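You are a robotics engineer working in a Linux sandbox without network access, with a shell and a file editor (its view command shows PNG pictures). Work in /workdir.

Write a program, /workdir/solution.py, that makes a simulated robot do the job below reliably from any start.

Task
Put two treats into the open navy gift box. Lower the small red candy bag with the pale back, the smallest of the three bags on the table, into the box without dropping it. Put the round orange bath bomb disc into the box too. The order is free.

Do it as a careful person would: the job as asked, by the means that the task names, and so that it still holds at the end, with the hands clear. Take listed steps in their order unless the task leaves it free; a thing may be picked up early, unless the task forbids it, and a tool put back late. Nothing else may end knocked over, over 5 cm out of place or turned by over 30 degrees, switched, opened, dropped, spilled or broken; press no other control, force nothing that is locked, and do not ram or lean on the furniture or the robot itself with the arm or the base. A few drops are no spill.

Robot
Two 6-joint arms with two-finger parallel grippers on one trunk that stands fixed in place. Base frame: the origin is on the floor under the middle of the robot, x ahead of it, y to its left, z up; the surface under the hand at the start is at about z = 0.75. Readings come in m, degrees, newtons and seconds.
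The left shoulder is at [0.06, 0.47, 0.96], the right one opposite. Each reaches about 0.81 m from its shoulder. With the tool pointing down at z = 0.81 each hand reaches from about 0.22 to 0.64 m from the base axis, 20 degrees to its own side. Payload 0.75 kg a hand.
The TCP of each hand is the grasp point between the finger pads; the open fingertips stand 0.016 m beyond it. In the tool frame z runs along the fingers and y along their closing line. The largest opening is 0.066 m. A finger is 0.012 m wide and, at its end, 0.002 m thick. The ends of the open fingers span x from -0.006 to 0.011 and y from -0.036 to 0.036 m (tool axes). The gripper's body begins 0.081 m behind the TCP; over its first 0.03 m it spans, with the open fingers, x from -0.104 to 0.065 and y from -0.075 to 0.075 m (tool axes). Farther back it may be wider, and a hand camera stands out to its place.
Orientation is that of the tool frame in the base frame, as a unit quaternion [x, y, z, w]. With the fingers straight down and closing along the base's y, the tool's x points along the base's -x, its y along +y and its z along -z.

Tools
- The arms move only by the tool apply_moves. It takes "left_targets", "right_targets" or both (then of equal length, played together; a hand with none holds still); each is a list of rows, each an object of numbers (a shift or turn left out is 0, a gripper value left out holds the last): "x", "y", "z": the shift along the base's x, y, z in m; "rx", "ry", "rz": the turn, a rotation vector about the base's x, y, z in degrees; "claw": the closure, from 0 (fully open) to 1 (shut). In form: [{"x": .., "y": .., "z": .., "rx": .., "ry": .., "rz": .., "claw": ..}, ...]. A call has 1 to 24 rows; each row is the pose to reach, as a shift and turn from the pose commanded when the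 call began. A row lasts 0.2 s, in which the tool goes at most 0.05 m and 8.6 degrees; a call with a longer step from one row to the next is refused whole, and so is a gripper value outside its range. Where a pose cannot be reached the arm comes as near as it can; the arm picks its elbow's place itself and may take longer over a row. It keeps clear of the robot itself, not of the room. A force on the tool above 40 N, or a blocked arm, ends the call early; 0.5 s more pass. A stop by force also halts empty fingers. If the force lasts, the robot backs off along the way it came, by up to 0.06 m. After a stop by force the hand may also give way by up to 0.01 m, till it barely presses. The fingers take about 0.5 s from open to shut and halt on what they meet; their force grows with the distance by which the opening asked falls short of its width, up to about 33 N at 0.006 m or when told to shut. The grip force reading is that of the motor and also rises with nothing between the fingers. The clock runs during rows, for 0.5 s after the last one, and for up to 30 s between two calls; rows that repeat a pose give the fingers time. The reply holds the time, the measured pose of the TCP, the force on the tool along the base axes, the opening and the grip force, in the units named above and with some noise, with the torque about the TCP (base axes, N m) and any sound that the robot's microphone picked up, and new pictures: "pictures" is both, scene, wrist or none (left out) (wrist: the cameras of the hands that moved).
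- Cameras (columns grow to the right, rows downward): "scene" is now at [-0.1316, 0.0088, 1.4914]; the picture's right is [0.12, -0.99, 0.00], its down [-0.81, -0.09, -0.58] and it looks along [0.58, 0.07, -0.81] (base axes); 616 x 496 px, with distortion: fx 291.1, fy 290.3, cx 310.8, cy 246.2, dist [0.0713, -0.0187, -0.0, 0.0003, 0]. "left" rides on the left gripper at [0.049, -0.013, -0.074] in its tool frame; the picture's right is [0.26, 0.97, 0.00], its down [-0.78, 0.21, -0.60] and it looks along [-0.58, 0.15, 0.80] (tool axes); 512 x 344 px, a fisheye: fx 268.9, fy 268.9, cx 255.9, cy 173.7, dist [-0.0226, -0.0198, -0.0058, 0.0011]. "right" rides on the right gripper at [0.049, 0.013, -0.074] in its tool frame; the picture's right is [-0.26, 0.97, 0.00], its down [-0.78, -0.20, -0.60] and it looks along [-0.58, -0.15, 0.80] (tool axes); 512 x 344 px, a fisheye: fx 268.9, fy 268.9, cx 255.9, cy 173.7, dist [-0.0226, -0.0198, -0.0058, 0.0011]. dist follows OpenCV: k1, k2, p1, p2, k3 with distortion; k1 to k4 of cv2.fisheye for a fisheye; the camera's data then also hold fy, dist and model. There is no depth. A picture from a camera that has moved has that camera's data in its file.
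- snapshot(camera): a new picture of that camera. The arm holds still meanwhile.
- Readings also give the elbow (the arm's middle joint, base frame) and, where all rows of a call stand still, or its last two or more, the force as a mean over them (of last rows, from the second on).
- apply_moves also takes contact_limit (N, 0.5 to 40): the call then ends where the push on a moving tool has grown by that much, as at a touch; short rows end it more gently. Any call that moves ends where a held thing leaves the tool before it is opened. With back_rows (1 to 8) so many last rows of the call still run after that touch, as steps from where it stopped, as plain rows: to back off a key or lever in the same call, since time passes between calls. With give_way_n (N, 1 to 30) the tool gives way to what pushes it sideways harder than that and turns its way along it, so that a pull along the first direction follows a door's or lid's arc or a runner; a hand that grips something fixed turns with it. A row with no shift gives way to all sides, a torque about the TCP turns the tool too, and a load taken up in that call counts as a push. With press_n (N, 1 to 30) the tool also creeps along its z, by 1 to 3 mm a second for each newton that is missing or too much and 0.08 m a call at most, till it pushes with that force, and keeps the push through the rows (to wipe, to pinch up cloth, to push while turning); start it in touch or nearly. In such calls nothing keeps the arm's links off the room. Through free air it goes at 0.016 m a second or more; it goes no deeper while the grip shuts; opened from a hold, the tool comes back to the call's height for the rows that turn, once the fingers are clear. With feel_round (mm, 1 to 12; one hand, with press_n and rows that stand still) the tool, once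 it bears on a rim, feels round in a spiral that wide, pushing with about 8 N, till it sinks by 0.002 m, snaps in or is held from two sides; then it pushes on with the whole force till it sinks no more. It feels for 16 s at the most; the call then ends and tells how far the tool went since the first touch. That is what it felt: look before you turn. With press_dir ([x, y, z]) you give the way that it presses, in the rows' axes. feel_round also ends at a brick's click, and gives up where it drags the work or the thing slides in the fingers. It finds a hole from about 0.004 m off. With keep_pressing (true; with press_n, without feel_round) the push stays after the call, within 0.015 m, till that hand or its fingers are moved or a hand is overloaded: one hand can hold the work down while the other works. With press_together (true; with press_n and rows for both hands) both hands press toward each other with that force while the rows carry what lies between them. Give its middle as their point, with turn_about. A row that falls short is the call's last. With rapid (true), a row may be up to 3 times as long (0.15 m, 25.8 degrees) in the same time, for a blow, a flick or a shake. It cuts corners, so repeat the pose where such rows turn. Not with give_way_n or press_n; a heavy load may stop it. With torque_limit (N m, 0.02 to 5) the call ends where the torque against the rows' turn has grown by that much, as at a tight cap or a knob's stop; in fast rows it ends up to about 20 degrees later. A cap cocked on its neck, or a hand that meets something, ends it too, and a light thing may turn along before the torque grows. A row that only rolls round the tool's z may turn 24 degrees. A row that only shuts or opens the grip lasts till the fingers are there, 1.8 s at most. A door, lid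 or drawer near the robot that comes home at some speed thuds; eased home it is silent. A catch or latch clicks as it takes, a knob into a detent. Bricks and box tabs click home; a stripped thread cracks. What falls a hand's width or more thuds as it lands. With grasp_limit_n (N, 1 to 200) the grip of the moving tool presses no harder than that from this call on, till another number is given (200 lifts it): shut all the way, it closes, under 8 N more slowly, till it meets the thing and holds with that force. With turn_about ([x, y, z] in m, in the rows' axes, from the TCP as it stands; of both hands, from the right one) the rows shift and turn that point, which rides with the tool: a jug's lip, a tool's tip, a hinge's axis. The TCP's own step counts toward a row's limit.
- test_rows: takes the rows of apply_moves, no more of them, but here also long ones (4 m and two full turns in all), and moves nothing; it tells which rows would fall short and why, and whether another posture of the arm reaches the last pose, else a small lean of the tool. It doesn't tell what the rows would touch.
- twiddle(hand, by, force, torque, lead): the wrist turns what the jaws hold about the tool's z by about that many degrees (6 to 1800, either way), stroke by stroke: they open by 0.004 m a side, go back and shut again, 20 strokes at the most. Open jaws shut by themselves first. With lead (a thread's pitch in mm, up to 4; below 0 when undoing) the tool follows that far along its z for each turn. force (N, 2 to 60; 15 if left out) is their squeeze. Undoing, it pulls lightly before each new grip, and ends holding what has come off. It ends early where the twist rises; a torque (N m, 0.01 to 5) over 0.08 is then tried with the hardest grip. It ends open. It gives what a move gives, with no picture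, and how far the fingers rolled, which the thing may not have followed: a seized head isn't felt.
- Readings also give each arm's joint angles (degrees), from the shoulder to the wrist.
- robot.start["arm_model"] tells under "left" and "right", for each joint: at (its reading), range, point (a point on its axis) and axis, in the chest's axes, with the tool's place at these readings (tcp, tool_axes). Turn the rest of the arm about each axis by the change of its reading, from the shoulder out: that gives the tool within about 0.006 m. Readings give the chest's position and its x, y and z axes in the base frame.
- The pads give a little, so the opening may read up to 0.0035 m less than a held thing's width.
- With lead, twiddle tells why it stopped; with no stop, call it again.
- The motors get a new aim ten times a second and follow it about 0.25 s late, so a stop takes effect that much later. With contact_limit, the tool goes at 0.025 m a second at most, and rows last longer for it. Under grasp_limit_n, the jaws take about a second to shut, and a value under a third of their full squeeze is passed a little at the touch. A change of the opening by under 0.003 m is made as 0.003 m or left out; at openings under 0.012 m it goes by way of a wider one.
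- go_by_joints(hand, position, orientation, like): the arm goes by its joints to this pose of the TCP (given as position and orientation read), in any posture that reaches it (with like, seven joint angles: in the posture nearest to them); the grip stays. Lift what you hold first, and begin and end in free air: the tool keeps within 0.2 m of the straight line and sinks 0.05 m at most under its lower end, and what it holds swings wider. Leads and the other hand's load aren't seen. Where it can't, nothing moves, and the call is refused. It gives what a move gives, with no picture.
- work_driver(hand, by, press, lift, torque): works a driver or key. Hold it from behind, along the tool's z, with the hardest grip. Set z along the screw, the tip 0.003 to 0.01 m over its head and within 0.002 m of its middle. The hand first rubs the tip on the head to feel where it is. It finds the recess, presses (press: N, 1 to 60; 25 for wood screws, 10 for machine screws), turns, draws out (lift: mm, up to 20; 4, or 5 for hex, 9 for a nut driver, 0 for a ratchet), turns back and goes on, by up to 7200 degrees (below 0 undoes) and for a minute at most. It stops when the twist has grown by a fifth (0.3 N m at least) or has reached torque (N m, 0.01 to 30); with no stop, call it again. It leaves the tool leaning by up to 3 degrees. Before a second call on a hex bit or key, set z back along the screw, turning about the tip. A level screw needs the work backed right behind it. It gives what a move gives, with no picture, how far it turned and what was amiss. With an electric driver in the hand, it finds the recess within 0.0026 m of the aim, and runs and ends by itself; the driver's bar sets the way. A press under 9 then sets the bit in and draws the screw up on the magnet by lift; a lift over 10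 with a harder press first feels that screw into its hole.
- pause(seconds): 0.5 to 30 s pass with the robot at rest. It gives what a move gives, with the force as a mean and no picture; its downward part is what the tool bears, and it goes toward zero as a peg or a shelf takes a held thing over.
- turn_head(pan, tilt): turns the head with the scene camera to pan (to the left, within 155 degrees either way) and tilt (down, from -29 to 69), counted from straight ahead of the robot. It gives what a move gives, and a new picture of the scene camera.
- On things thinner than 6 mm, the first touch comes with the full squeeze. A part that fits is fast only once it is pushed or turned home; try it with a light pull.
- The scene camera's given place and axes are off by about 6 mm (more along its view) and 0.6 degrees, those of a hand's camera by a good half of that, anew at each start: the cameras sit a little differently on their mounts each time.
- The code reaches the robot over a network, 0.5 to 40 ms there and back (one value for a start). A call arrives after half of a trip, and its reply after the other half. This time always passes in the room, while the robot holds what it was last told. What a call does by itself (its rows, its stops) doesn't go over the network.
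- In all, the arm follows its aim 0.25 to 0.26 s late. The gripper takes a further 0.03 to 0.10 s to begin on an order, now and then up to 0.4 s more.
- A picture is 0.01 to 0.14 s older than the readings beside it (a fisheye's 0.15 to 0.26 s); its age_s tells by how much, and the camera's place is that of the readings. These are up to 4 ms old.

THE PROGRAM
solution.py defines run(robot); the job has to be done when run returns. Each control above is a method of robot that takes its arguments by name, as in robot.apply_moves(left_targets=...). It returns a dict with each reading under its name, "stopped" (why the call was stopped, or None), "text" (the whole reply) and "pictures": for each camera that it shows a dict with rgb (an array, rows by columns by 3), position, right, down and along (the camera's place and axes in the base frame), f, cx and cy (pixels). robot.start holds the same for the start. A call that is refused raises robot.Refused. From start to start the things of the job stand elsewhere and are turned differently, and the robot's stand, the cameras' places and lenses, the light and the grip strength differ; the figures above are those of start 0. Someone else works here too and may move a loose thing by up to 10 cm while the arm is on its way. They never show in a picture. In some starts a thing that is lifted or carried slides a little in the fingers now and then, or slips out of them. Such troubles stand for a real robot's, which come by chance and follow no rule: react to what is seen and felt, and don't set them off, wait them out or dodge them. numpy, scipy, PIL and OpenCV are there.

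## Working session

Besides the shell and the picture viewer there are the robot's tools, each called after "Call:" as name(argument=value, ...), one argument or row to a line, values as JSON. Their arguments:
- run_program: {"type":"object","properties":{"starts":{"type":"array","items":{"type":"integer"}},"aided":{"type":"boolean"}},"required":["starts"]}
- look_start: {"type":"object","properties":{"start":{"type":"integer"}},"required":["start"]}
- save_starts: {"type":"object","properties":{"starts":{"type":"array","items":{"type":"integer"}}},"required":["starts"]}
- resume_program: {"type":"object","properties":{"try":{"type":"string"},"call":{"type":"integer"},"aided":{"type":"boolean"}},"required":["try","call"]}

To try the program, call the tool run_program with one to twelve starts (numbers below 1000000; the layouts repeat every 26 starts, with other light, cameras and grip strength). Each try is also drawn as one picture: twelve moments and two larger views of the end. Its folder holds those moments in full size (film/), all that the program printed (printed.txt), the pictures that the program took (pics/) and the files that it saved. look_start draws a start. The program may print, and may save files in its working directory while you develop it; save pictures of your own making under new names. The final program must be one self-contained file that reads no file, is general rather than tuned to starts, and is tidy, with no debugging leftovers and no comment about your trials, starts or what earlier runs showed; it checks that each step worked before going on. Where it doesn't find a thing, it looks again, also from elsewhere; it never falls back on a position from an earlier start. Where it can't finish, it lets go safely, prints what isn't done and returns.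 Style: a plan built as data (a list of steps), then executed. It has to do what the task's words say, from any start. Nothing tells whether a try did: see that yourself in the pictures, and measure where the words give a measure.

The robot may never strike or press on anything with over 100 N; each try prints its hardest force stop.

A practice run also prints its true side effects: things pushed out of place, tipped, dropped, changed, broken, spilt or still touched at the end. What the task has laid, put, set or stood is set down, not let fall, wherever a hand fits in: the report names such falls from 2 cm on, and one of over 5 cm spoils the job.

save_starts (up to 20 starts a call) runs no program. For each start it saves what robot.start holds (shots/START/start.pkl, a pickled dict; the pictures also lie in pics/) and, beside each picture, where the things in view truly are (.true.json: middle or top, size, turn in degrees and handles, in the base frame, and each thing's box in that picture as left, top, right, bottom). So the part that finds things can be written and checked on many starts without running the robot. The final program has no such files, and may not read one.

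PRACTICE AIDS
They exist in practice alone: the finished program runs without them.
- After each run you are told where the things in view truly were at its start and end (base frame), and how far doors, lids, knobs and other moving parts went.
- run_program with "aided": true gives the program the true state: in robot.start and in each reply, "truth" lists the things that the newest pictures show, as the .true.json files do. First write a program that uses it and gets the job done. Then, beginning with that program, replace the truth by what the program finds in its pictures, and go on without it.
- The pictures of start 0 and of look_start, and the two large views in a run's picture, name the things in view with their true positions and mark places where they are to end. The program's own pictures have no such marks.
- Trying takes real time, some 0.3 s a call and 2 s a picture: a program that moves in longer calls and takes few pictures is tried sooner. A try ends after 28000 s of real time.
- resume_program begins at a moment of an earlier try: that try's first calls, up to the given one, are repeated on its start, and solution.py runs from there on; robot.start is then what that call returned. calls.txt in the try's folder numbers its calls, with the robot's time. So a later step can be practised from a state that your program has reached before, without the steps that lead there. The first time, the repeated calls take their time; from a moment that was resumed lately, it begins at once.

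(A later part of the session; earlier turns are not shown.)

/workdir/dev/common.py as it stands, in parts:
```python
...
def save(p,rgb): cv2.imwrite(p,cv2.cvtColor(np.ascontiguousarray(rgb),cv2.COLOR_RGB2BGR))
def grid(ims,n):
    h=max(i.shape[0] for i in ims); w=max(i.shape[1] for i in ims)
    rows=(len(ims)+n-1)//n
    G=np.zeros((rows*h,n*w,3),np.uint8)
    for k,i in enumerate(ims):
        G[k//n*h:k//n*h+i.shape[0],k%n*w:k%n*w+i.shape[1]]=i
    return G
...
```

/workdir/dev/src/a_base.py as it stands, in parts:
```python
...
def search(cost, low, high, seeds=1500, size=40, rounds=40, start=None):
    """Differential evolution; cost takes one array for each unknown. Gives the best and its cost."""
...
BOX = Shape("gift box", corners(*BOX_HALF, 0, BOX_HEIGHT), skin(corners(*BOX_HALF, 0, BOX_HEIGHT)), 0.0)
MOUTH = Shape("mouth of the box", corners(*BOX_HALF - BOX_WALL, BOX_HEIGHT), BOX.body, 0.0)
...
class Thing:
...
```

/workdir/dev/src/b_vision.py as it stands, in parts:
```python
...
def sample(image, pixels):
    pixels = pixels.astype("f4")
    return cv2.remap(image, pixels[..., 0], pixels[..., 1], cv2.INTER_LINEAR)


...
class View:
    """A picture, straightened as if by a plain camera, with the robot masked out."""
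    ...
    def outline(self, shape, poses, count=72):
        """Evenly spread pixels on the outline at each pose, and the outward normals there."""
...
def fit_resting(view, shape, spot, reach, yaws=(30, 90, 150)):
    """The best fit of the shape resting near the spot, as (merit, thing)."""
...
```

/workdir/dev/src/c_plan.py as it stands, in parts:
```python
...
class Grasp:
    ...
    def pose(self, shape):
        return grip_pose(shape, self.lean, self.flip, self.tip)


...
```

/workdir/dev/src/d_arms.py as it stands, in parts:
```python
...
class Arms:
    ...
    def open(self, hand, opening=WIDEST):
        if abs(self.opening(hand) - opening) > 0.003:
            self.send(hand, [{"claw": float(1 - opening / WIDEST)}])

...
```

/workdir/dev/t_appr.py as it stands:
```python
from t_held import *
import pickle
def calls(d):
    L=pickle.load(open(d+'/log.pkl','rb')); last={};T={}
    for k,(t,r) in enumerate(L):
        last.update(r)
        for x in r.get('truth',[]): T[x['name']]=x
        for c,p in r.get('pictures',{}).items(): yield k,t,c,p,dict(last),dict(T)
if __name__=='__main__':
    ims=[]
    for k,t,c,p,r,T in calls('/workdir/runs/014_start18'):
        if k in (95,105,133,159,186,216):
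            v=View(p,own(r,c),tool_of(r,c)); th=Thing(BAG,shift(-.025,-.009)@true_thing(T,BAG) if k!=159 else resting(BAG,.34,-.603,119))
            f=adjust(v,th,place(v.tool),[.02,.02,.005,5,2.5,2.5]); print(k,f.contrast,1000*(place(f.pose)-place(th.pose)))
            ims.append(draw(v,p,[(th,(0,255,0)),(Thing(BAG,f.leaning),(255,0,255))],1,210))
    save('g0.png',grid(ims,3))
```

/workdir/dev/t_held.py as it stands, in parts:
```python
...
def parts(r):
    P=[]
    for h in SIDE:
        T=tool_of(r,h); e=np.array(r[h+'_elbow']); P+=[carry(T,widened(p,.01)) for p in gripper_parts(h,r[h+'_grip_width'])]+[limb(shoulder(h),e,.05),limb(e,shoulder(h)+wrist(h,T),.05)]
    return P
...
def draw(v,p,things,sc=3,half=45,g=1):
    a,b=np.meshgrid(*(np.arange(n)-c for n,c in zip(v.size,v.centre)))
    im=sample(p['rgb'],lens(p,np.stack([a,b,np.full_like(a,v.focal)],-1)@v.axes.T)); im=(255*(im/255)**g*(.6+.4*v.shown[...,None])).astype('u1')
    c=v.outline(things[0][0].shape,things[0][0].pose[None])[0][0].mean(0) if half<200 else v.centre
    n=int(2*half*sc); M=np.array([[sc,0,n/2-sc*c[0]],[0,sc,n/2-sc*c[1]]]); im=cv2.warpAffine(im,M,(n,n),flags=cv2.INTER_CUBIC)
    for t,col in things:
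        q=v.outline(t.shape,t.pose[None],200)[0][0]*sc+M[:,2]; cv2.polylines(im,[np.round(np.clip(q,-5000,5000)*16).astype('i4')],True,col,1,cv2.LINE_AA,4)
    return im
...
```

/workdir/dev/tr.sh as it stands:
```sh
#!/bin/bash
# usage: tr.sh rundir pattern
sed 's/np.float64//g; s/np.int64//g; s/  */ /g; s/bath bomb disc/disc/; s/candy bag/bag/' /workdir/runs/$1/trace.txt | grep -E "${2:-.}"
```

View /workdir/runs/018_start79/film.png

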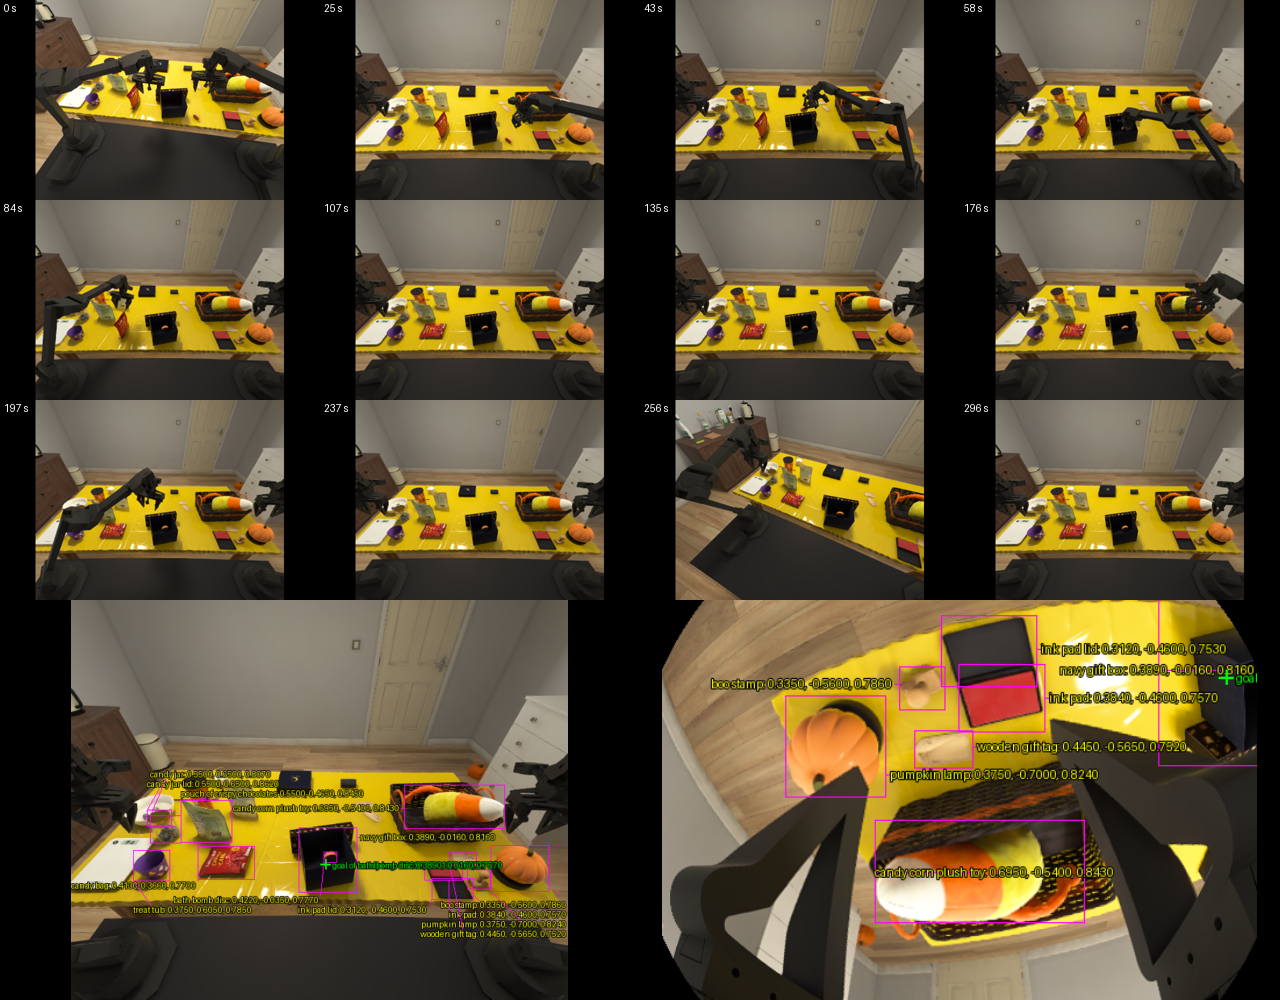

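```bash
cd /workdir; cat > dev/t_merit.py <<'EOF'
import re,glob,sys,collections
out=collections.defaultdict(list); bagbox=[]; discbox=[]; looks=collections.defaultdict(list)
for d in sorted(glob.glob('/workdir/runs/01[5-8]_*')):
    n=d.split('/')[-1].replace('_start','/')
    if n in('018/85',): continue
    first={}; k=0
    for l in open(d+'/trace.txt'):
        l=l.replace('np.float64','')
        m=re.search(r'candidates (\w+) +([\d.]+) ([-\d.]+)',l)
        if m and m.group(2)!='0.008' and m.group(1) not in first: first[m.group(1)]=float(m.group(3)); out[m.group(1)].append((float(m.group(3)),n))
        m=re.search(r'bag_in_box (\w+) ([\d.]+) of ([\d.]+)',l)
        if m: bagbox.append((m.group(3),float(m.group(2)),n))
        m=re.search(r'disc_in_box (\S+) ?([\d.]*)',l)
        if m: discbox.append((float(m.group(2) or 0),n))
        if 'best_route' in l: k=0
        if ' approach ' in l: k=9
        m=re.search(r'adjust (bath|candy) +c ([\d.]+).*warm ([\d.]+)',l)
        if m and k<9: looks[m.group(1),min(k,1)].append((float(m.group(2)),float(m.group(3)),n)); k+=1
for k,v in out.items(): print(k,len(v),sorted(v)[:12])
for t in('0.28','0.14'): print(t,sorted((b,n) for a,b,n in bagbox if a==t)[:22])
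print('disc',sorted(discbox)[:25])
for k,v in looks.items(): print(k,len(v),sorted(v)[:10])
EOF
python3 dev/t_merit.py; dev/tr.sh 018_start81 | grep -v advance | cut -c1-170 | sed -n '46,64p' | grep -E '#'
```

```text
gift 45 [(0.67, '017/60'), (0.72, '016/49'), (0.73, '017/49'), (0.76, '018/86'), (0.79, '016/38'), (0.8, '015/28'), (0.82, '016/39'), (0.83, '018/80'), (0.84, '018/79'), (0.85, '016/42'), (0.85, '017/42'), (0.87, '015/27')]
candy 45 [(0.75, '017/71'), (0.76, '017/60'), (0.77, '017/49'), (0.78, '016/38'), (0.79, '016/49'), (0.8, '016/45'), (0.84, '016/46'), (0.84, '018/87'), (0.85, '015/35'), (0.87, '018/86'), (0.9, '017/72'), (0.91, '017/41')]
bath 45 [(1.02, '016/40'), (1.02, '018/80'), (1.03, '015/32'), (1.05, '016/48'), (1.05, '018/87'), (1.08, '015/35'), (1.09, '015/28'), (1.09, '018/82'), (1.1, '016/49'), (1.1, '017/60'), (1.11, '015/33'), (1.11, '017/49')]
0.28 [(0.0, '018/82'), (0.0, '018/84'), (0.06, '018/79'), (0.06, '018/79'), (0.06, '018/79'), (0.06, '018/79'), (0.06, '018/89'), (0.06, '018/89'), (0.06, '018/89'), (0.06, '018/89'), (0.18, '018/86'), (0.23, '017/60'), (0.25, '016/42'), (0.27, '016/38'), (0.27, '017/42'), (0.4, '017/44'), (0.41, '016/46'), (0.43, '018/87'), (0.44, '016/45'), (0.45, '017/52'), (0.45, '018/80'), (0.47, '017/72')]
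0.14 [(0.03, '018/79'), (0.03, '018/79'), (0.03, '018/79'), (0.03, '018/79'), (0.03, '018/89'), (0.03, '018/89'), (0.03, '018/89'), (0.03, '018/89'), (0.04, '018/82'), (0.06, '018/84'), (0.11, '018/86'), (0.16, '016/42'), (0.17, '017/60'), (0.18, '017/42'), (0.35, '016/38')]
disc [(0.0, '018/80'), (0.0, '018/81'), (0.0, '018/81'), (0.0, '018/81'), (0.0, '018/83'), (0.0, '018/87'), (0.67, '018/86'), (0.84, '015/28'), (0.85, '017/51'), (0.85, '018/81'), (0.91, '017/42'), (0.91, '018/80'), (0.92, '018/89'), (0.93, '015/29'), (0.95, '017/60'), (1.0, '018/79'), (1.04, '015/37'), (1.05, '016/45'), (1.06, '017/62'), (1.08, '016/39'), (1.09, '016/46'), (1.17, '015/35'), (1.18, '018/82'), (1.21, '016/44'), (1.22, '015/36')]
('bath', 0) 76 [(0.19, 0.23, '015/29'), (0.26, 0.66, '018/81'), (0.34, 0.76, '018/81'), (0.44, 0.11, '016/41'), (0.44, 0.16, '018/82'), (0.47, 0.18, '017/41'), (0.48, 0.01, '015/28'), (0.49, 0.23, '016/39'), (0.5, 0.04, '015/29'), (0.51, 0.13, '015/28')]
('bath', 1) 71 [(0.24, 0.74, '018/81'), (0.52, 0.2, '015/28'), (0.56, 0.19, '015/29'), (0.6, 0.17, '016/41'), (0.61, 0.15, '017/41'), (0.62, 0.14, '015/31'), (0.62, 0.4, '018/82'), (0.63, 0.18, '016/47'), (0.64, 0.41, '017/62'), (0.64, 0.82, '018/79')]
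('candy', 0) 60 [(0.26, 0.56, '018/89'), (0.27, 0.7, '018/79'), (0.29, 0.67, '016/44'), (0.29, 0.76, '018/79'), (0.29, 0.78, '018/89'), (0.3, 0.78, '018/89'), (0.3, 0.8, '018/79'), (0.37, 0.45, '018/82'), (0.39, 0.5, '016/39'), (0.4, 0.42, '016/43')]
('candy', 1) 61 [(0.14, 0.23, '017/49'), (0.16, 0.36, '016/49'), (0.19, 0.38, '017/42'), (0.19, 0.57, '017/49'), (0.2, 0.36, '016/49'), (0.2, 0.37, '016/49'), (0.21, 0.6, '016/44'), (0.23, 0.49, '016/44'), (0.23, 0.49, '016/44'), (0.24, 0.48, '016/44')]
152.8 #62 approach r 517 -225 791 F 3 1 5 w 0.0661
157.3 #67 STOP clock: 157.3
157.3 #67 grip r 514 -221 767 F -12 -6 0 w 0.0484 | held at 513 -223 758 err -4 -6 0 yaw -23 tilt 0/90 foot 0.75
158.7 #68 lift r 513 -222 802 F 0 0 -10 w 0.0484 | held at 511 -224 793 err -5 -5 0 yaw -23 tilt 1/91 foot 0.784
158.7 #68 renew_way cost 21 241 -27 -19 / 31 -36 4 / 5 0
166.0 #73 adjust bath c 0.81 d 7 3 -5 at 393 104 1030 err 12 -5 -3 yaw -27 tilt 56/76 warm 0.93
```

```bash
cd /workdir; cat dev/t_held.py | head -40; cat dev/t_scene.py | head -50; ls runs/018_start86/pics | tr '\n' ' '
```

```text
import sys,time,glob,re
from common import truth,scene_set,save,grid,pictures
exec(''.join(open('src/'+f).read() for f in('a_base.py','b_vision.py','c_plan.py')))
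np.set_printoptions(precision=3,suppress=True,linewidth=200)
NAMES={DISC.name:'bath bomb disc',BAG.name:'candy bag',BOX.name:'navy gift box'}
def tool_of(r,h):
    T=shift(*r[h+'_position']); T[:3,:3]=Rotation.from_quat(r[h+'_orientation']).as_matrix(); return T
def parts(r):
    P=[]
    for h in SIDE:
        T=tool_of(r,h); e=np.array(r[h+'_elbow']); P+=[carry(T,widened(p,.01)) for p in gripper_parts(h,r[h+'_grip_width'])]+[limb(shoulder(h),e,.05),limb(e,shoulder(h)+wrist(h,T),.05)]
    return P
def own(r,h): return [carry(tool_of(r,h),widened(p,.0005)) for p in gripper_parts(h,r[h+'_grip_width'])[:3]]
def draw(v,p,things,sc=3,half=45,g=1):
    a,b=np.meshgrid(*(np.arange(n)-c for n,c in zip(v.size,v.centre)))
    im=sample(p['rgb'],lens(p,np.stack([a,b,np.full_like(a,v.focal)],-1)@v.axes.T)); im=(255*(im/255)**g*(.6+.4*v.shown[...,None])).astype('u1')
    c=v.outline(things[0][0].shape,things[0][0].pose[None])[0][0].mean(0) if half<200 else v.centre
    n=int(2*half*sc); M=np.array([[sc,0,n/2-sc*c[0]],[0,sc,n/2-sc*c[1]]]); im=cv2.warpAffine(im,M,(n,n),flags=cv2.INTER_CUBIC)
    for t,col in things:
        q=v.outline(t.shape,t.pose[None],200)[0][0]*sc+M[:,2]; cv2.polylines(im,[np.round(np.clip(q,-5000,5000)*16).astype('i4')],True,col,1,cv2.LINE_AA,4)
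    return im
def true_thing(T,shape):
    t=T[NAMES[shape.name]]
    return shift(*t['centre'])@shift(z=.05*(shape is BAG))@turn(z=t['yaw']) if shape is not BOX else resting(BOX,*t['centre'][:2],t['yaw'])
if __name__=='__main__':
  ims=[]
  for d in sorted(glob.glob('/workdir/runs/009_*')+glob.glob('/workdir/runs/010_*')):
    for k,(t,c,p,r,T) in enumerate(pictures(d)):
        sh=DISC if 'bath' in t else BAG; lab=d.split('start')[1]
        if t=='survey':
            v=View(p,parts(r)); b=T['navy gift box']; box=fit_resting(v,BOX,b['centre'],.04,[102])[1]
        if c!='scene':
            h=c
            if t.startswith('down'):
                tool=tool_of(r,h); lean=np.degrees(np.arctan2(*(inverse(true_thing(T,sh))@tool)[[0,2],2]*[-1,-1])); g=min((grip_pose(sh,l) for l in(lean,-lean)),key=lambda g:slope(tool@inverse(g)))
            if t.startswith('entry1') and sh is DISC:
                v=View(p,own(r,h)); tool=tool_of(r,h); P=tool@inverse(g); o=[]
                for e in (0,.008):
                    f=adjust(v,Thing(sh,shift(z=e)@P),place(tool),[.005,.0015,.005,1,1,.1]); o.append(place(inverse(P)@f.leaning)*1000)
                print(lab,'disc',*np.round(o).astype(int),f'{f.contrast:.2f}',end=' | '); ims.append((0,draw(v,p,[(Thing(sh,f.leaning),(255,0,255))],1.2,100)))
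import sys,time
from common import truth,scene_set,save,grid,pictures
exec(''.join(open('src/'+f).read() for f in('a_base.py','b_vision.py')))
np.set_printoptions(precision=3,suppress=True,linewidth=200)
NAMES={DISC.name:'bath bomb disc',BAG.name:'candy bag',BOX.name:'navy gift box'}
def tool_of(r,h):
    T=shift(*r[h+'_position']); T[:3,:3]=Rotation.from_quat(r[h+'_orientation']).as_matrix(); return T
def grown(rings,m):
    rings=np.array(rings,float).reshape(-1,4,3); return rings+m*np.sign(rings-rings.mean(1,keepdims=True))
def parts(r):
    return [carry(tool_of(r,h),grown(p,.008)) for h in SIDE for p in gripper_parts(h,r[h+'_grip_width'])]
def draw(v,p,things,sc=3,half=45):
    a,b=np.meshgrid(*(np.arange(n)-c for n,c in zip(v.size,v.centre)))
    im=sample(p['rgb'],lens(p,np.stack([a,b,np.full_like(a,v.focal)],-1)@v.axes.T)); im=(im*(.5+.5*v.shown[...,None])).astype('u1')
    c=v.outline(things[0][0].shape,things[0][0].pose[None])[0][0].mean(0) if half<300 else v.centre
    n=int(2*half*sc); M=np.array([[sc,0,n/2-sc*c[0]],[0,sc,n/2-sc*c[1]]]); im=cv2.warpAffine(im,M,(n,n),flags=cv2.INTER_CUBIC)
    for t,col in things:
        q=v.outline(t.shape,t.pose[None],200)[0][0]*sc+M[:,2]; cv2.polylines(im,[np.round(np.clip(q,-5000,5000)*16).astype('i4')],True,col,1,cv2.LINE_AA,4)
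    return im
if __name__=='__main__':
    shape={'box':BOX,'bag':BAG,'disc':DISC}[sys.argv[1]]; E=[]; ims=[]; seen=set()
    for lab,p,r,T in scene_set():
        if NAMES[shape.name] not in T: continue
        t=T[NAMES[shape.name]]
        if shape is not BOX and np.abs(np.array(t['centre'][:2])-T['navy gift box']['centre'][:2]).max()<.075: continue
        if shape is BOX and np.abs(np.array(T['candy bag']['centre'][:2])-t['centre'][:2]).max()<.075: continue
        key=(lab.rsplit('/',1)[0],tuple(np.round(t['centre'],2)))
        if key in seen: continue
        seen.add(key)
        v=View(p,parts(r)); true=Thing(shape,resting(shape,*t['centre'][:2],t['yaw'])); vis=v.visible(shape,true.pose)
        if vis<.75: continue
        if shape is DISC and T['candy bag']['centre'][1]>0: v.hide(carry(resting(BAG,*T['candy bag']['centre'][:2],T['candy bag']['yaw']),BAG.outline*1.1))
        t0=time.time(); C=candidates(v,shape); m,th=C[0]; d=(place(th.pose)-place(true.pose))[:2]*1000; dy=(heading(th.pose)-t['yaw']+90)%180-90
        sec=max([c[0] for c in C if np.linalg.norm(place(c[1].pose)-place(true.pose))>.06]+[-1])
        
        if shape is BOX:
            x,y=place(th.pose)[:2]; sec=-search(lambda *q:-merit(v,shape,resting(shape,*q)),[x-.02,y-.02,heading(th.pose)+80],[x+.02,y+.02,heading(th.pose)+100],300,20,25)[1]-.2
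        E.append([*d,dy,m,sec]); bad=np.hypot(*d)>35 or abs(dy)>{'box':5,'bag':10,'disc':20}[sys.argv[1]] or m-sec<.25
        if bad:
            print(lab,d.round().astype(int),round(dy),f'm {m:.2f} 2nd {sec:.2f} vis {vis:.2f}',*[place(c[1].pose)[:2].round(2) for c in C if c[0]==sec][:1],end=' | ')
            im=draw(v,p,[(true,(0,255,0)),(th,(255,0,255))],*((2,60) if shape is not DISC else (6,20))); cv2.putText(im,lab,(2,14),0,.5,(0,0,255),1); ims.append(im)
    E=np.array(E); ok=np.hypot(E[:,0],E[:,1])<35
    E[:,2]=(E[:,2]+45)%90-45; print('\n',len(E),ok.sum(),'mean',E[ok].mean(0),'sd',E[ok].std(0),'min m',E[ok,3].min(),'max 2nd',E[:,4].max(),'t',time.time()-t0)
    if ims: save(f'g_{sys.argv[1]}.png',grid(ims[:24],6))
000_left.json 000_left.png 000_right.json 000_right.png 000_scene.json 000_scene.png 007_scene.json 007_scene.png 011_right.json 011_right.png 013_right.json 013_right.png 021_right.json 021_right.png 026_scene.json 026_scene.png 027_right.json 027_right.png 029_scene.json 029_scene.png 030_right.json 030_right.png 052_right.json 052_right.png 056_scene.json 056_scene.png 059_left.json 059_left.png 061_left.json 061_left.png 074_scene.json 074_scene.png 076_scene.json 076_scene.png 078_scene.json 078_scene.png 100_scene.json 100_scene.png 103_right.json 103_right.png 107_scene.json 107_scene.png 108_scene.json 108_scene.png 109_scene.json 109_scene.png 111_left.json 111_left.png 114_left.json 114_left.png 116_left.json 116_left.png 121_right.json 121_right.png 124_right.json 124_right.png 126_right.json 126_right.png 
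```

```bash
cd /workdir/dev; cat > t_inbox.py <<'EOF'
from t_appr import *
ims=[]
for d in ['018_start86','017_start60','016_start42','016_start38','017_start44','018_start79']:
    last=None
    for k,t,c,p,r,T in calls('/workdir/runs/'+d):
        if t=='survey' and c=='scene' and abs(r['head pan, tilt'][0])<3: last=(p,r,T)
    p,r,T=last
    v=View(p,parts(r)); b=T['navy gift box']; box=fit_resting(v,BOX,b['centre'],.04,[102])[1]
    ims.append(draw(v,p,[(Thing(MOUTH,box.pose),(0,255,0))],2.2,60))
    q=v.outline(MOUTH,box.pose[None])[0][0].mean(0).astype(int)
    for key in('solid','warm'):
        m=cv2.resize((255*v.maps[key][q[1]-60:q[1]+60,q[0]-60:q[0]+60]).astype('u1'),ims[-1].shape[:2]); ims.append(np.dstack([m]*3))
save('g0.png',grid(ims,6))
EOF
python3 t_inbox.py
```

```text
(no output)
```

View /workdir/dev/g0.png

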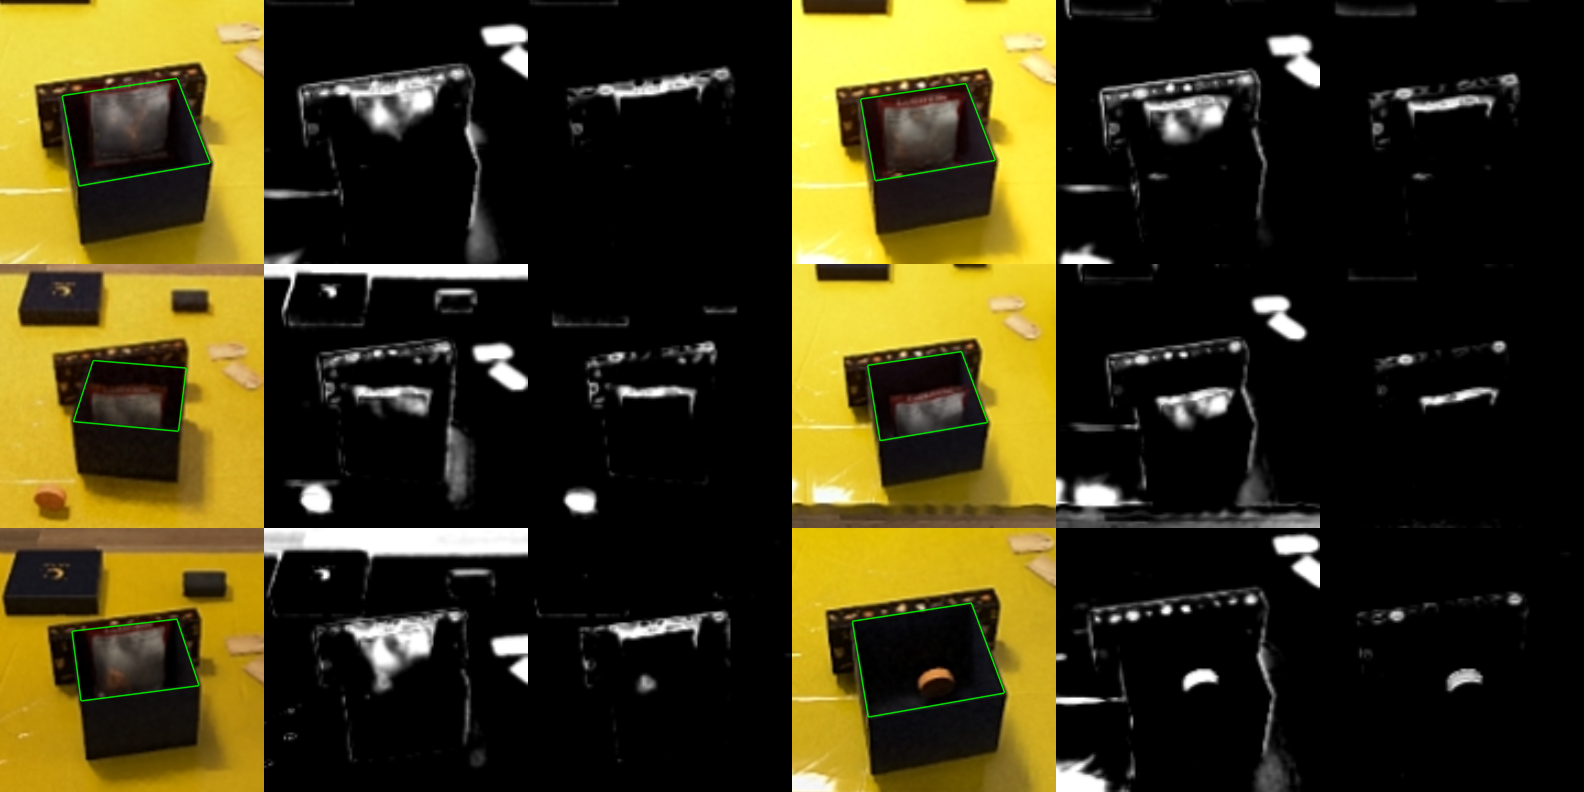

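```bash
cd /workdir/dev; cat > t_inbox.py <<'EOF'
from t_appr import *
from multiprocessing import Pool
def one(d):
    out=[]; seen=set()
    for k,t,c,p,r,T in calls(d):
        if t in('survey',) and c=='scene' and abs(r['head pan, tilt'][0])<3 and 'candy bag' in T:
            b=T['navy gift box']; inb=np.abs(np.array(T['candy bag']['centre'][:2])-b['centre'][:2]).max()<.07
            din=np.abs(np.array(T.get('bath bomb disc',{'centre':[9,9]})['centre'][:2])-b['centre'][:2]).max()<.08
            if (inb,din) in seen: continue
            seen.add((inb,din))
            v=View(p,parts(r))
            if not inb or 'box' not in dir(): box=fit_resting(v,BOX,b['centre'],.03,[102])[1]
            sh=np.sqrt(np.linspace(.05,.75,8))
            pix,_=v.outline(MOUTH,box.pose[None],32); mid=pix.mean(1,keepdims=True); pix=np.concatenate([mid+s*(pix-mid) for s in sh],1)
            m=sample(v.maps[MOUTH.name],pix)[0]
            out.append((inb,din,d[-11:].replace('_start','/'),1-m.mean(),(m<.7).mean(),(m<.6).mean(),np.percentile(m,85)-np.percentile(m,15)))
    return out
if __name__=='__main__':
    R=sum(Pool(8).map(one,sorted(glob.glob('/workdir/runs/01[5-8]_*'))),[])
    for j in(3,4,5,6):
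        a=sorted((round(float(x[j]),2),x[2]) for x in R if x[0]); b=sorted(((round(float(x[j]),2),x[2]) for x in R if not x[0]),reverse=True)
        print(j,len(a),a[:4],'|',len(b),b[:4])
EOF
nproc; python3 t_inbox.py
```

```text
2
3 41 [(0.37, '015/28'), (0.4, '015/26'), (0.41, '018/80'), (0.46, '016/39')] | 90 [(0.25, '015/32'), (0.24, '017/60'), (0.24, '016/47'), (0.21, '017/63')]
4 41 [(0.52, '015/28'), (0.53, '016/38'), (0.54, '015/26'), (0.55, '015/34')] | 90 [(0.38, '016/47'), (0.38, '015/32'), (0.36, '017/60'), (0.36, '016/47')]
5 41 [(0.42, '015/28'), (0.47, '015/26'), (0.48, '016/38'), (0.49, '018/80')] | 90 [(0.3, '015/32'), (0.26, '016/47'), (0.25, '015/31'), (0.24, '016/47')]
6 41 [(0.5, '017/51'), (0.53, '017/49'), (0.55, '016/48'), (0.55, '018/83')] | 90 [(0.57, '015/32'), (0.53, '015/26'), (0.5, '017/50'), (0.5, '016/47')]
```

```bash
cd /workdir; dev/tr.sh 018_start86 | cut -c1-170 | sed -n '/best_route candy/,/descend/p'; dev/tr.sh 018_start86 survey | head -2 | cut -c1-200
cat > dev/t_rel.py <<'EOF'
import re,glob
for d in sorted(glob.glob('/workdir/runs/01[6-9]_*')+glob.glob('/workdir/runs/02*_*')):
    try: L=open(d+'/trace.txt').read().split('\n')
    except OSError: continue
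    box=None;plan=None
    for l in L:
        m=re.search(r'(survey gift|box_has_moved) +at (-?\d+) (-?\d+) \d+ err (-?\d+) (-?\d+)',l)
        if m: box=(int(m.group(4)),int(m.group(5)))
        m=re.search(r'renew_way cost \d+ .*/ (-?\d+) (-?\d+) -?\d+ /',l)
        if m: plan=m.groups()
        m=re.search(r'descend h (-?\d+).* w ([\d.]+) \| held at \S+ \S+ (8[3-9]\d) err (-?\d+) (-?\d+) (-?\d+) yaw (\S+) tilt (\S+)',l)
        if m: print(d[-11:].replace('_start','/'),'v',plan[1],'rel',int(m.group(4))-box[0],int(m.group(5))-box[1],'z',m.group(6),'w',m.group(2),m.group(8),end=' | ')
EOF
python3 dev/t_rel.py
```

```text
 77.9 #46 best_route candy left direct True cost 13 lean 35 tip 0 open 0.066 g 12 way left 13
 87.4 #48 adjust candy c 0.56 d 29 12 -3 at 347 232 832 err 3 1 -3 yaw 9 tilt 0/0 warm 0.44
 88.7 #50 adjust candy c 0.60 d 3 -2 -10 at 350 229 825 err 6 -2 -10 yaw 7 tilt 0/0 warm 0.57
 88.7 #50 approach l 333 269 944 F 2 2 6 w 0.0659
 93.6 #55 grip l 346 235 882 F -1 1 5 w 0.0173 | held at 347 229 835 err 4 -2 0 yaw 8 tilt 0/0 foot 0.75
 94.9 #56 lift l 347 244 915 F 0 -2 -13 w 0.0166 | held at 349 238 868 err 3 -4 1 yaw 7 tilt 0/0 foot 0.782
 94.9 #56 TROUBLE-INJECT ('lift', 'cand')
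 96.8 #58 renew_way cost 10 0 -1 0 / 0 -32 0 / 0 0
102.9 #61 adjust candy c 0.30 d -31 0 -6 at 405 -17 1011 err -40 -4 31 yaw 4 tilt 0/3 warm 0.15
102.9 #61 renew_way cost 17 0 -6 1 / -1 -36 0 / 0 0
105.1 #63 adjust candy c 0.31 d -10 1 -4 at 425 -13 974 err -46 -2 19 yaw 3 tilt 10/8 warm 0.11
105.1 #63 renew_way cost 14 0 -6 1 / -1 -36 0 / 2 1
107.1 #65 adjust candy c 0.36 d -2 -1 -3 at 431 -14 988 err -46 -3 19 yaw 3 tilt 9/5 warm 0.12
107.1 #65 line_up l 464 -6 1051 F -18 18 -10 w 0.0086 | held at 431 -14 988 err -46 -3 19 yaw 3 tilt 9/5 foot 0.88
108.6 #66 advance e -1 1 -1 Fz 5 w 0.0086
109.5 #67 advance e 0 1 -1 Fz 5 w 0.0086
110.7 #68 advance e -2 0 0 Fz 5 w 0.0086
111.8 #69 advance e -2 0 0 Fz 5 w 0.0086
112.8 #70 advance e -1 0 0 Fz 4 w 0.0086
113.7 #71 advance e 1 0 3 Fz 6 w 0.0086
114.6 #72 advance e 2 -3 13 Fz 12 w 0.0086
114.6 #72 descend h 16 plan 0 touch -18 20 l 471 -12 922 F 5 -3 12 w 0.0086 | held at 435 -20 859 err -40 -5 20 yaw 3 tilt 7/2 foot 0.753
 12.7 #5 survey gift at 407 -22 816 err -16 -6 0 yaw 0 tilt 0/0 | candy at 317 220 835 err -27 -11 0 yaw -2 tilt 0/0 | bath at 326 -218 772 err -17 -5 -1 yaw 4 tilt 0/0
 77.9 #46 survey gift at 407 -22 816 err -16 -6 0 yaw 0 tilt 0/0 | bath at 380 -45 772 err -14 3 -5 yaw 4 tilt 0/0 | candy at 318 220 835 err -26 -11 0 yaw -2 tilt 0/0
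016/38 v 28 rel -8 0 z 1 w 0.014 1/2 | 016/39 v -30 rel 0 -4 z -1 w 0.0159 0/1 | 016/40 v 30 rel 10 -3 z -1 w 0.0181 1/3 | 016/41 v -28 rel -8 -1 z 6 w 0.012 5/3 | 016/42 v 14 rel 1 -6 z 4 w 0.0156 6/2 | 016/43 v -37 rel 5 -6 z -1 w 0.0158 5/6 | 016/45 v 38 rel 2 -1 z 3 w 0.013 5/5 | 016/46 v -38 rel -9 1 z 0 w 0.012 3/2 | 016/47 v 29 rel -2 1 z 9 w 0.0139 1/2 | 016/48 v 28 rel 2 -5 z 5 w 0.015 1/1 | 017/41 v -30 rel -8 0 z 8 w 0.0146 1/0 | 017/42 v -15 rel 2 -2 z 2 w 0.0168 1/2 | 017/44 v -38 rel -6 0 z -1 w 0.0122 6/3 | 017/49 v 24 rel 5 2 z -4 w 0.0165 2/0 | 017/50 v 27 rel 6 -1 z 4 w 0.0148 1/2 | 017/51 v 32 rel 8 -4 z 4 w 0.016 1/1 | 017/52 v 28 rel -8 2 z 5 w 0.0139 1/3 | 017/60 v -37 rel 0 1 z -3 w 0.0148 4/1 | 017/62 v -38 rel -5 0 z 1 w 0.0129 6/4 | 017/63 v 33 rel 0 -4 z 10 w 0.0144 1/2 | 017/71 v -30 rel 0 0 z -6 w 0.0146 6/4 | 017/72 v -33 rel -9 1 z 3 w 0.015 3/0 | 018/80 v -37 rel 4 0 z -1 w 0.0148 1/2 | 018/81 v 32 rel 8 -3 z 6 w 0.0153 6/4 | 018/82 v -33 rel 3 -5 z 1 w 0.0154 2/2 | 018/83 v 20 rel 5 -6 z 0 w 0.0156 7/6 | 018/84 v -30 rel -2 -2 z 5 w 0.0167 1/0 | 018/86 v -36 rel -24 1 z 20 w 0.0086 7/2 | 018/87 v -38 rel -10 3 z 3 w 0.0117 4/3 | 
```

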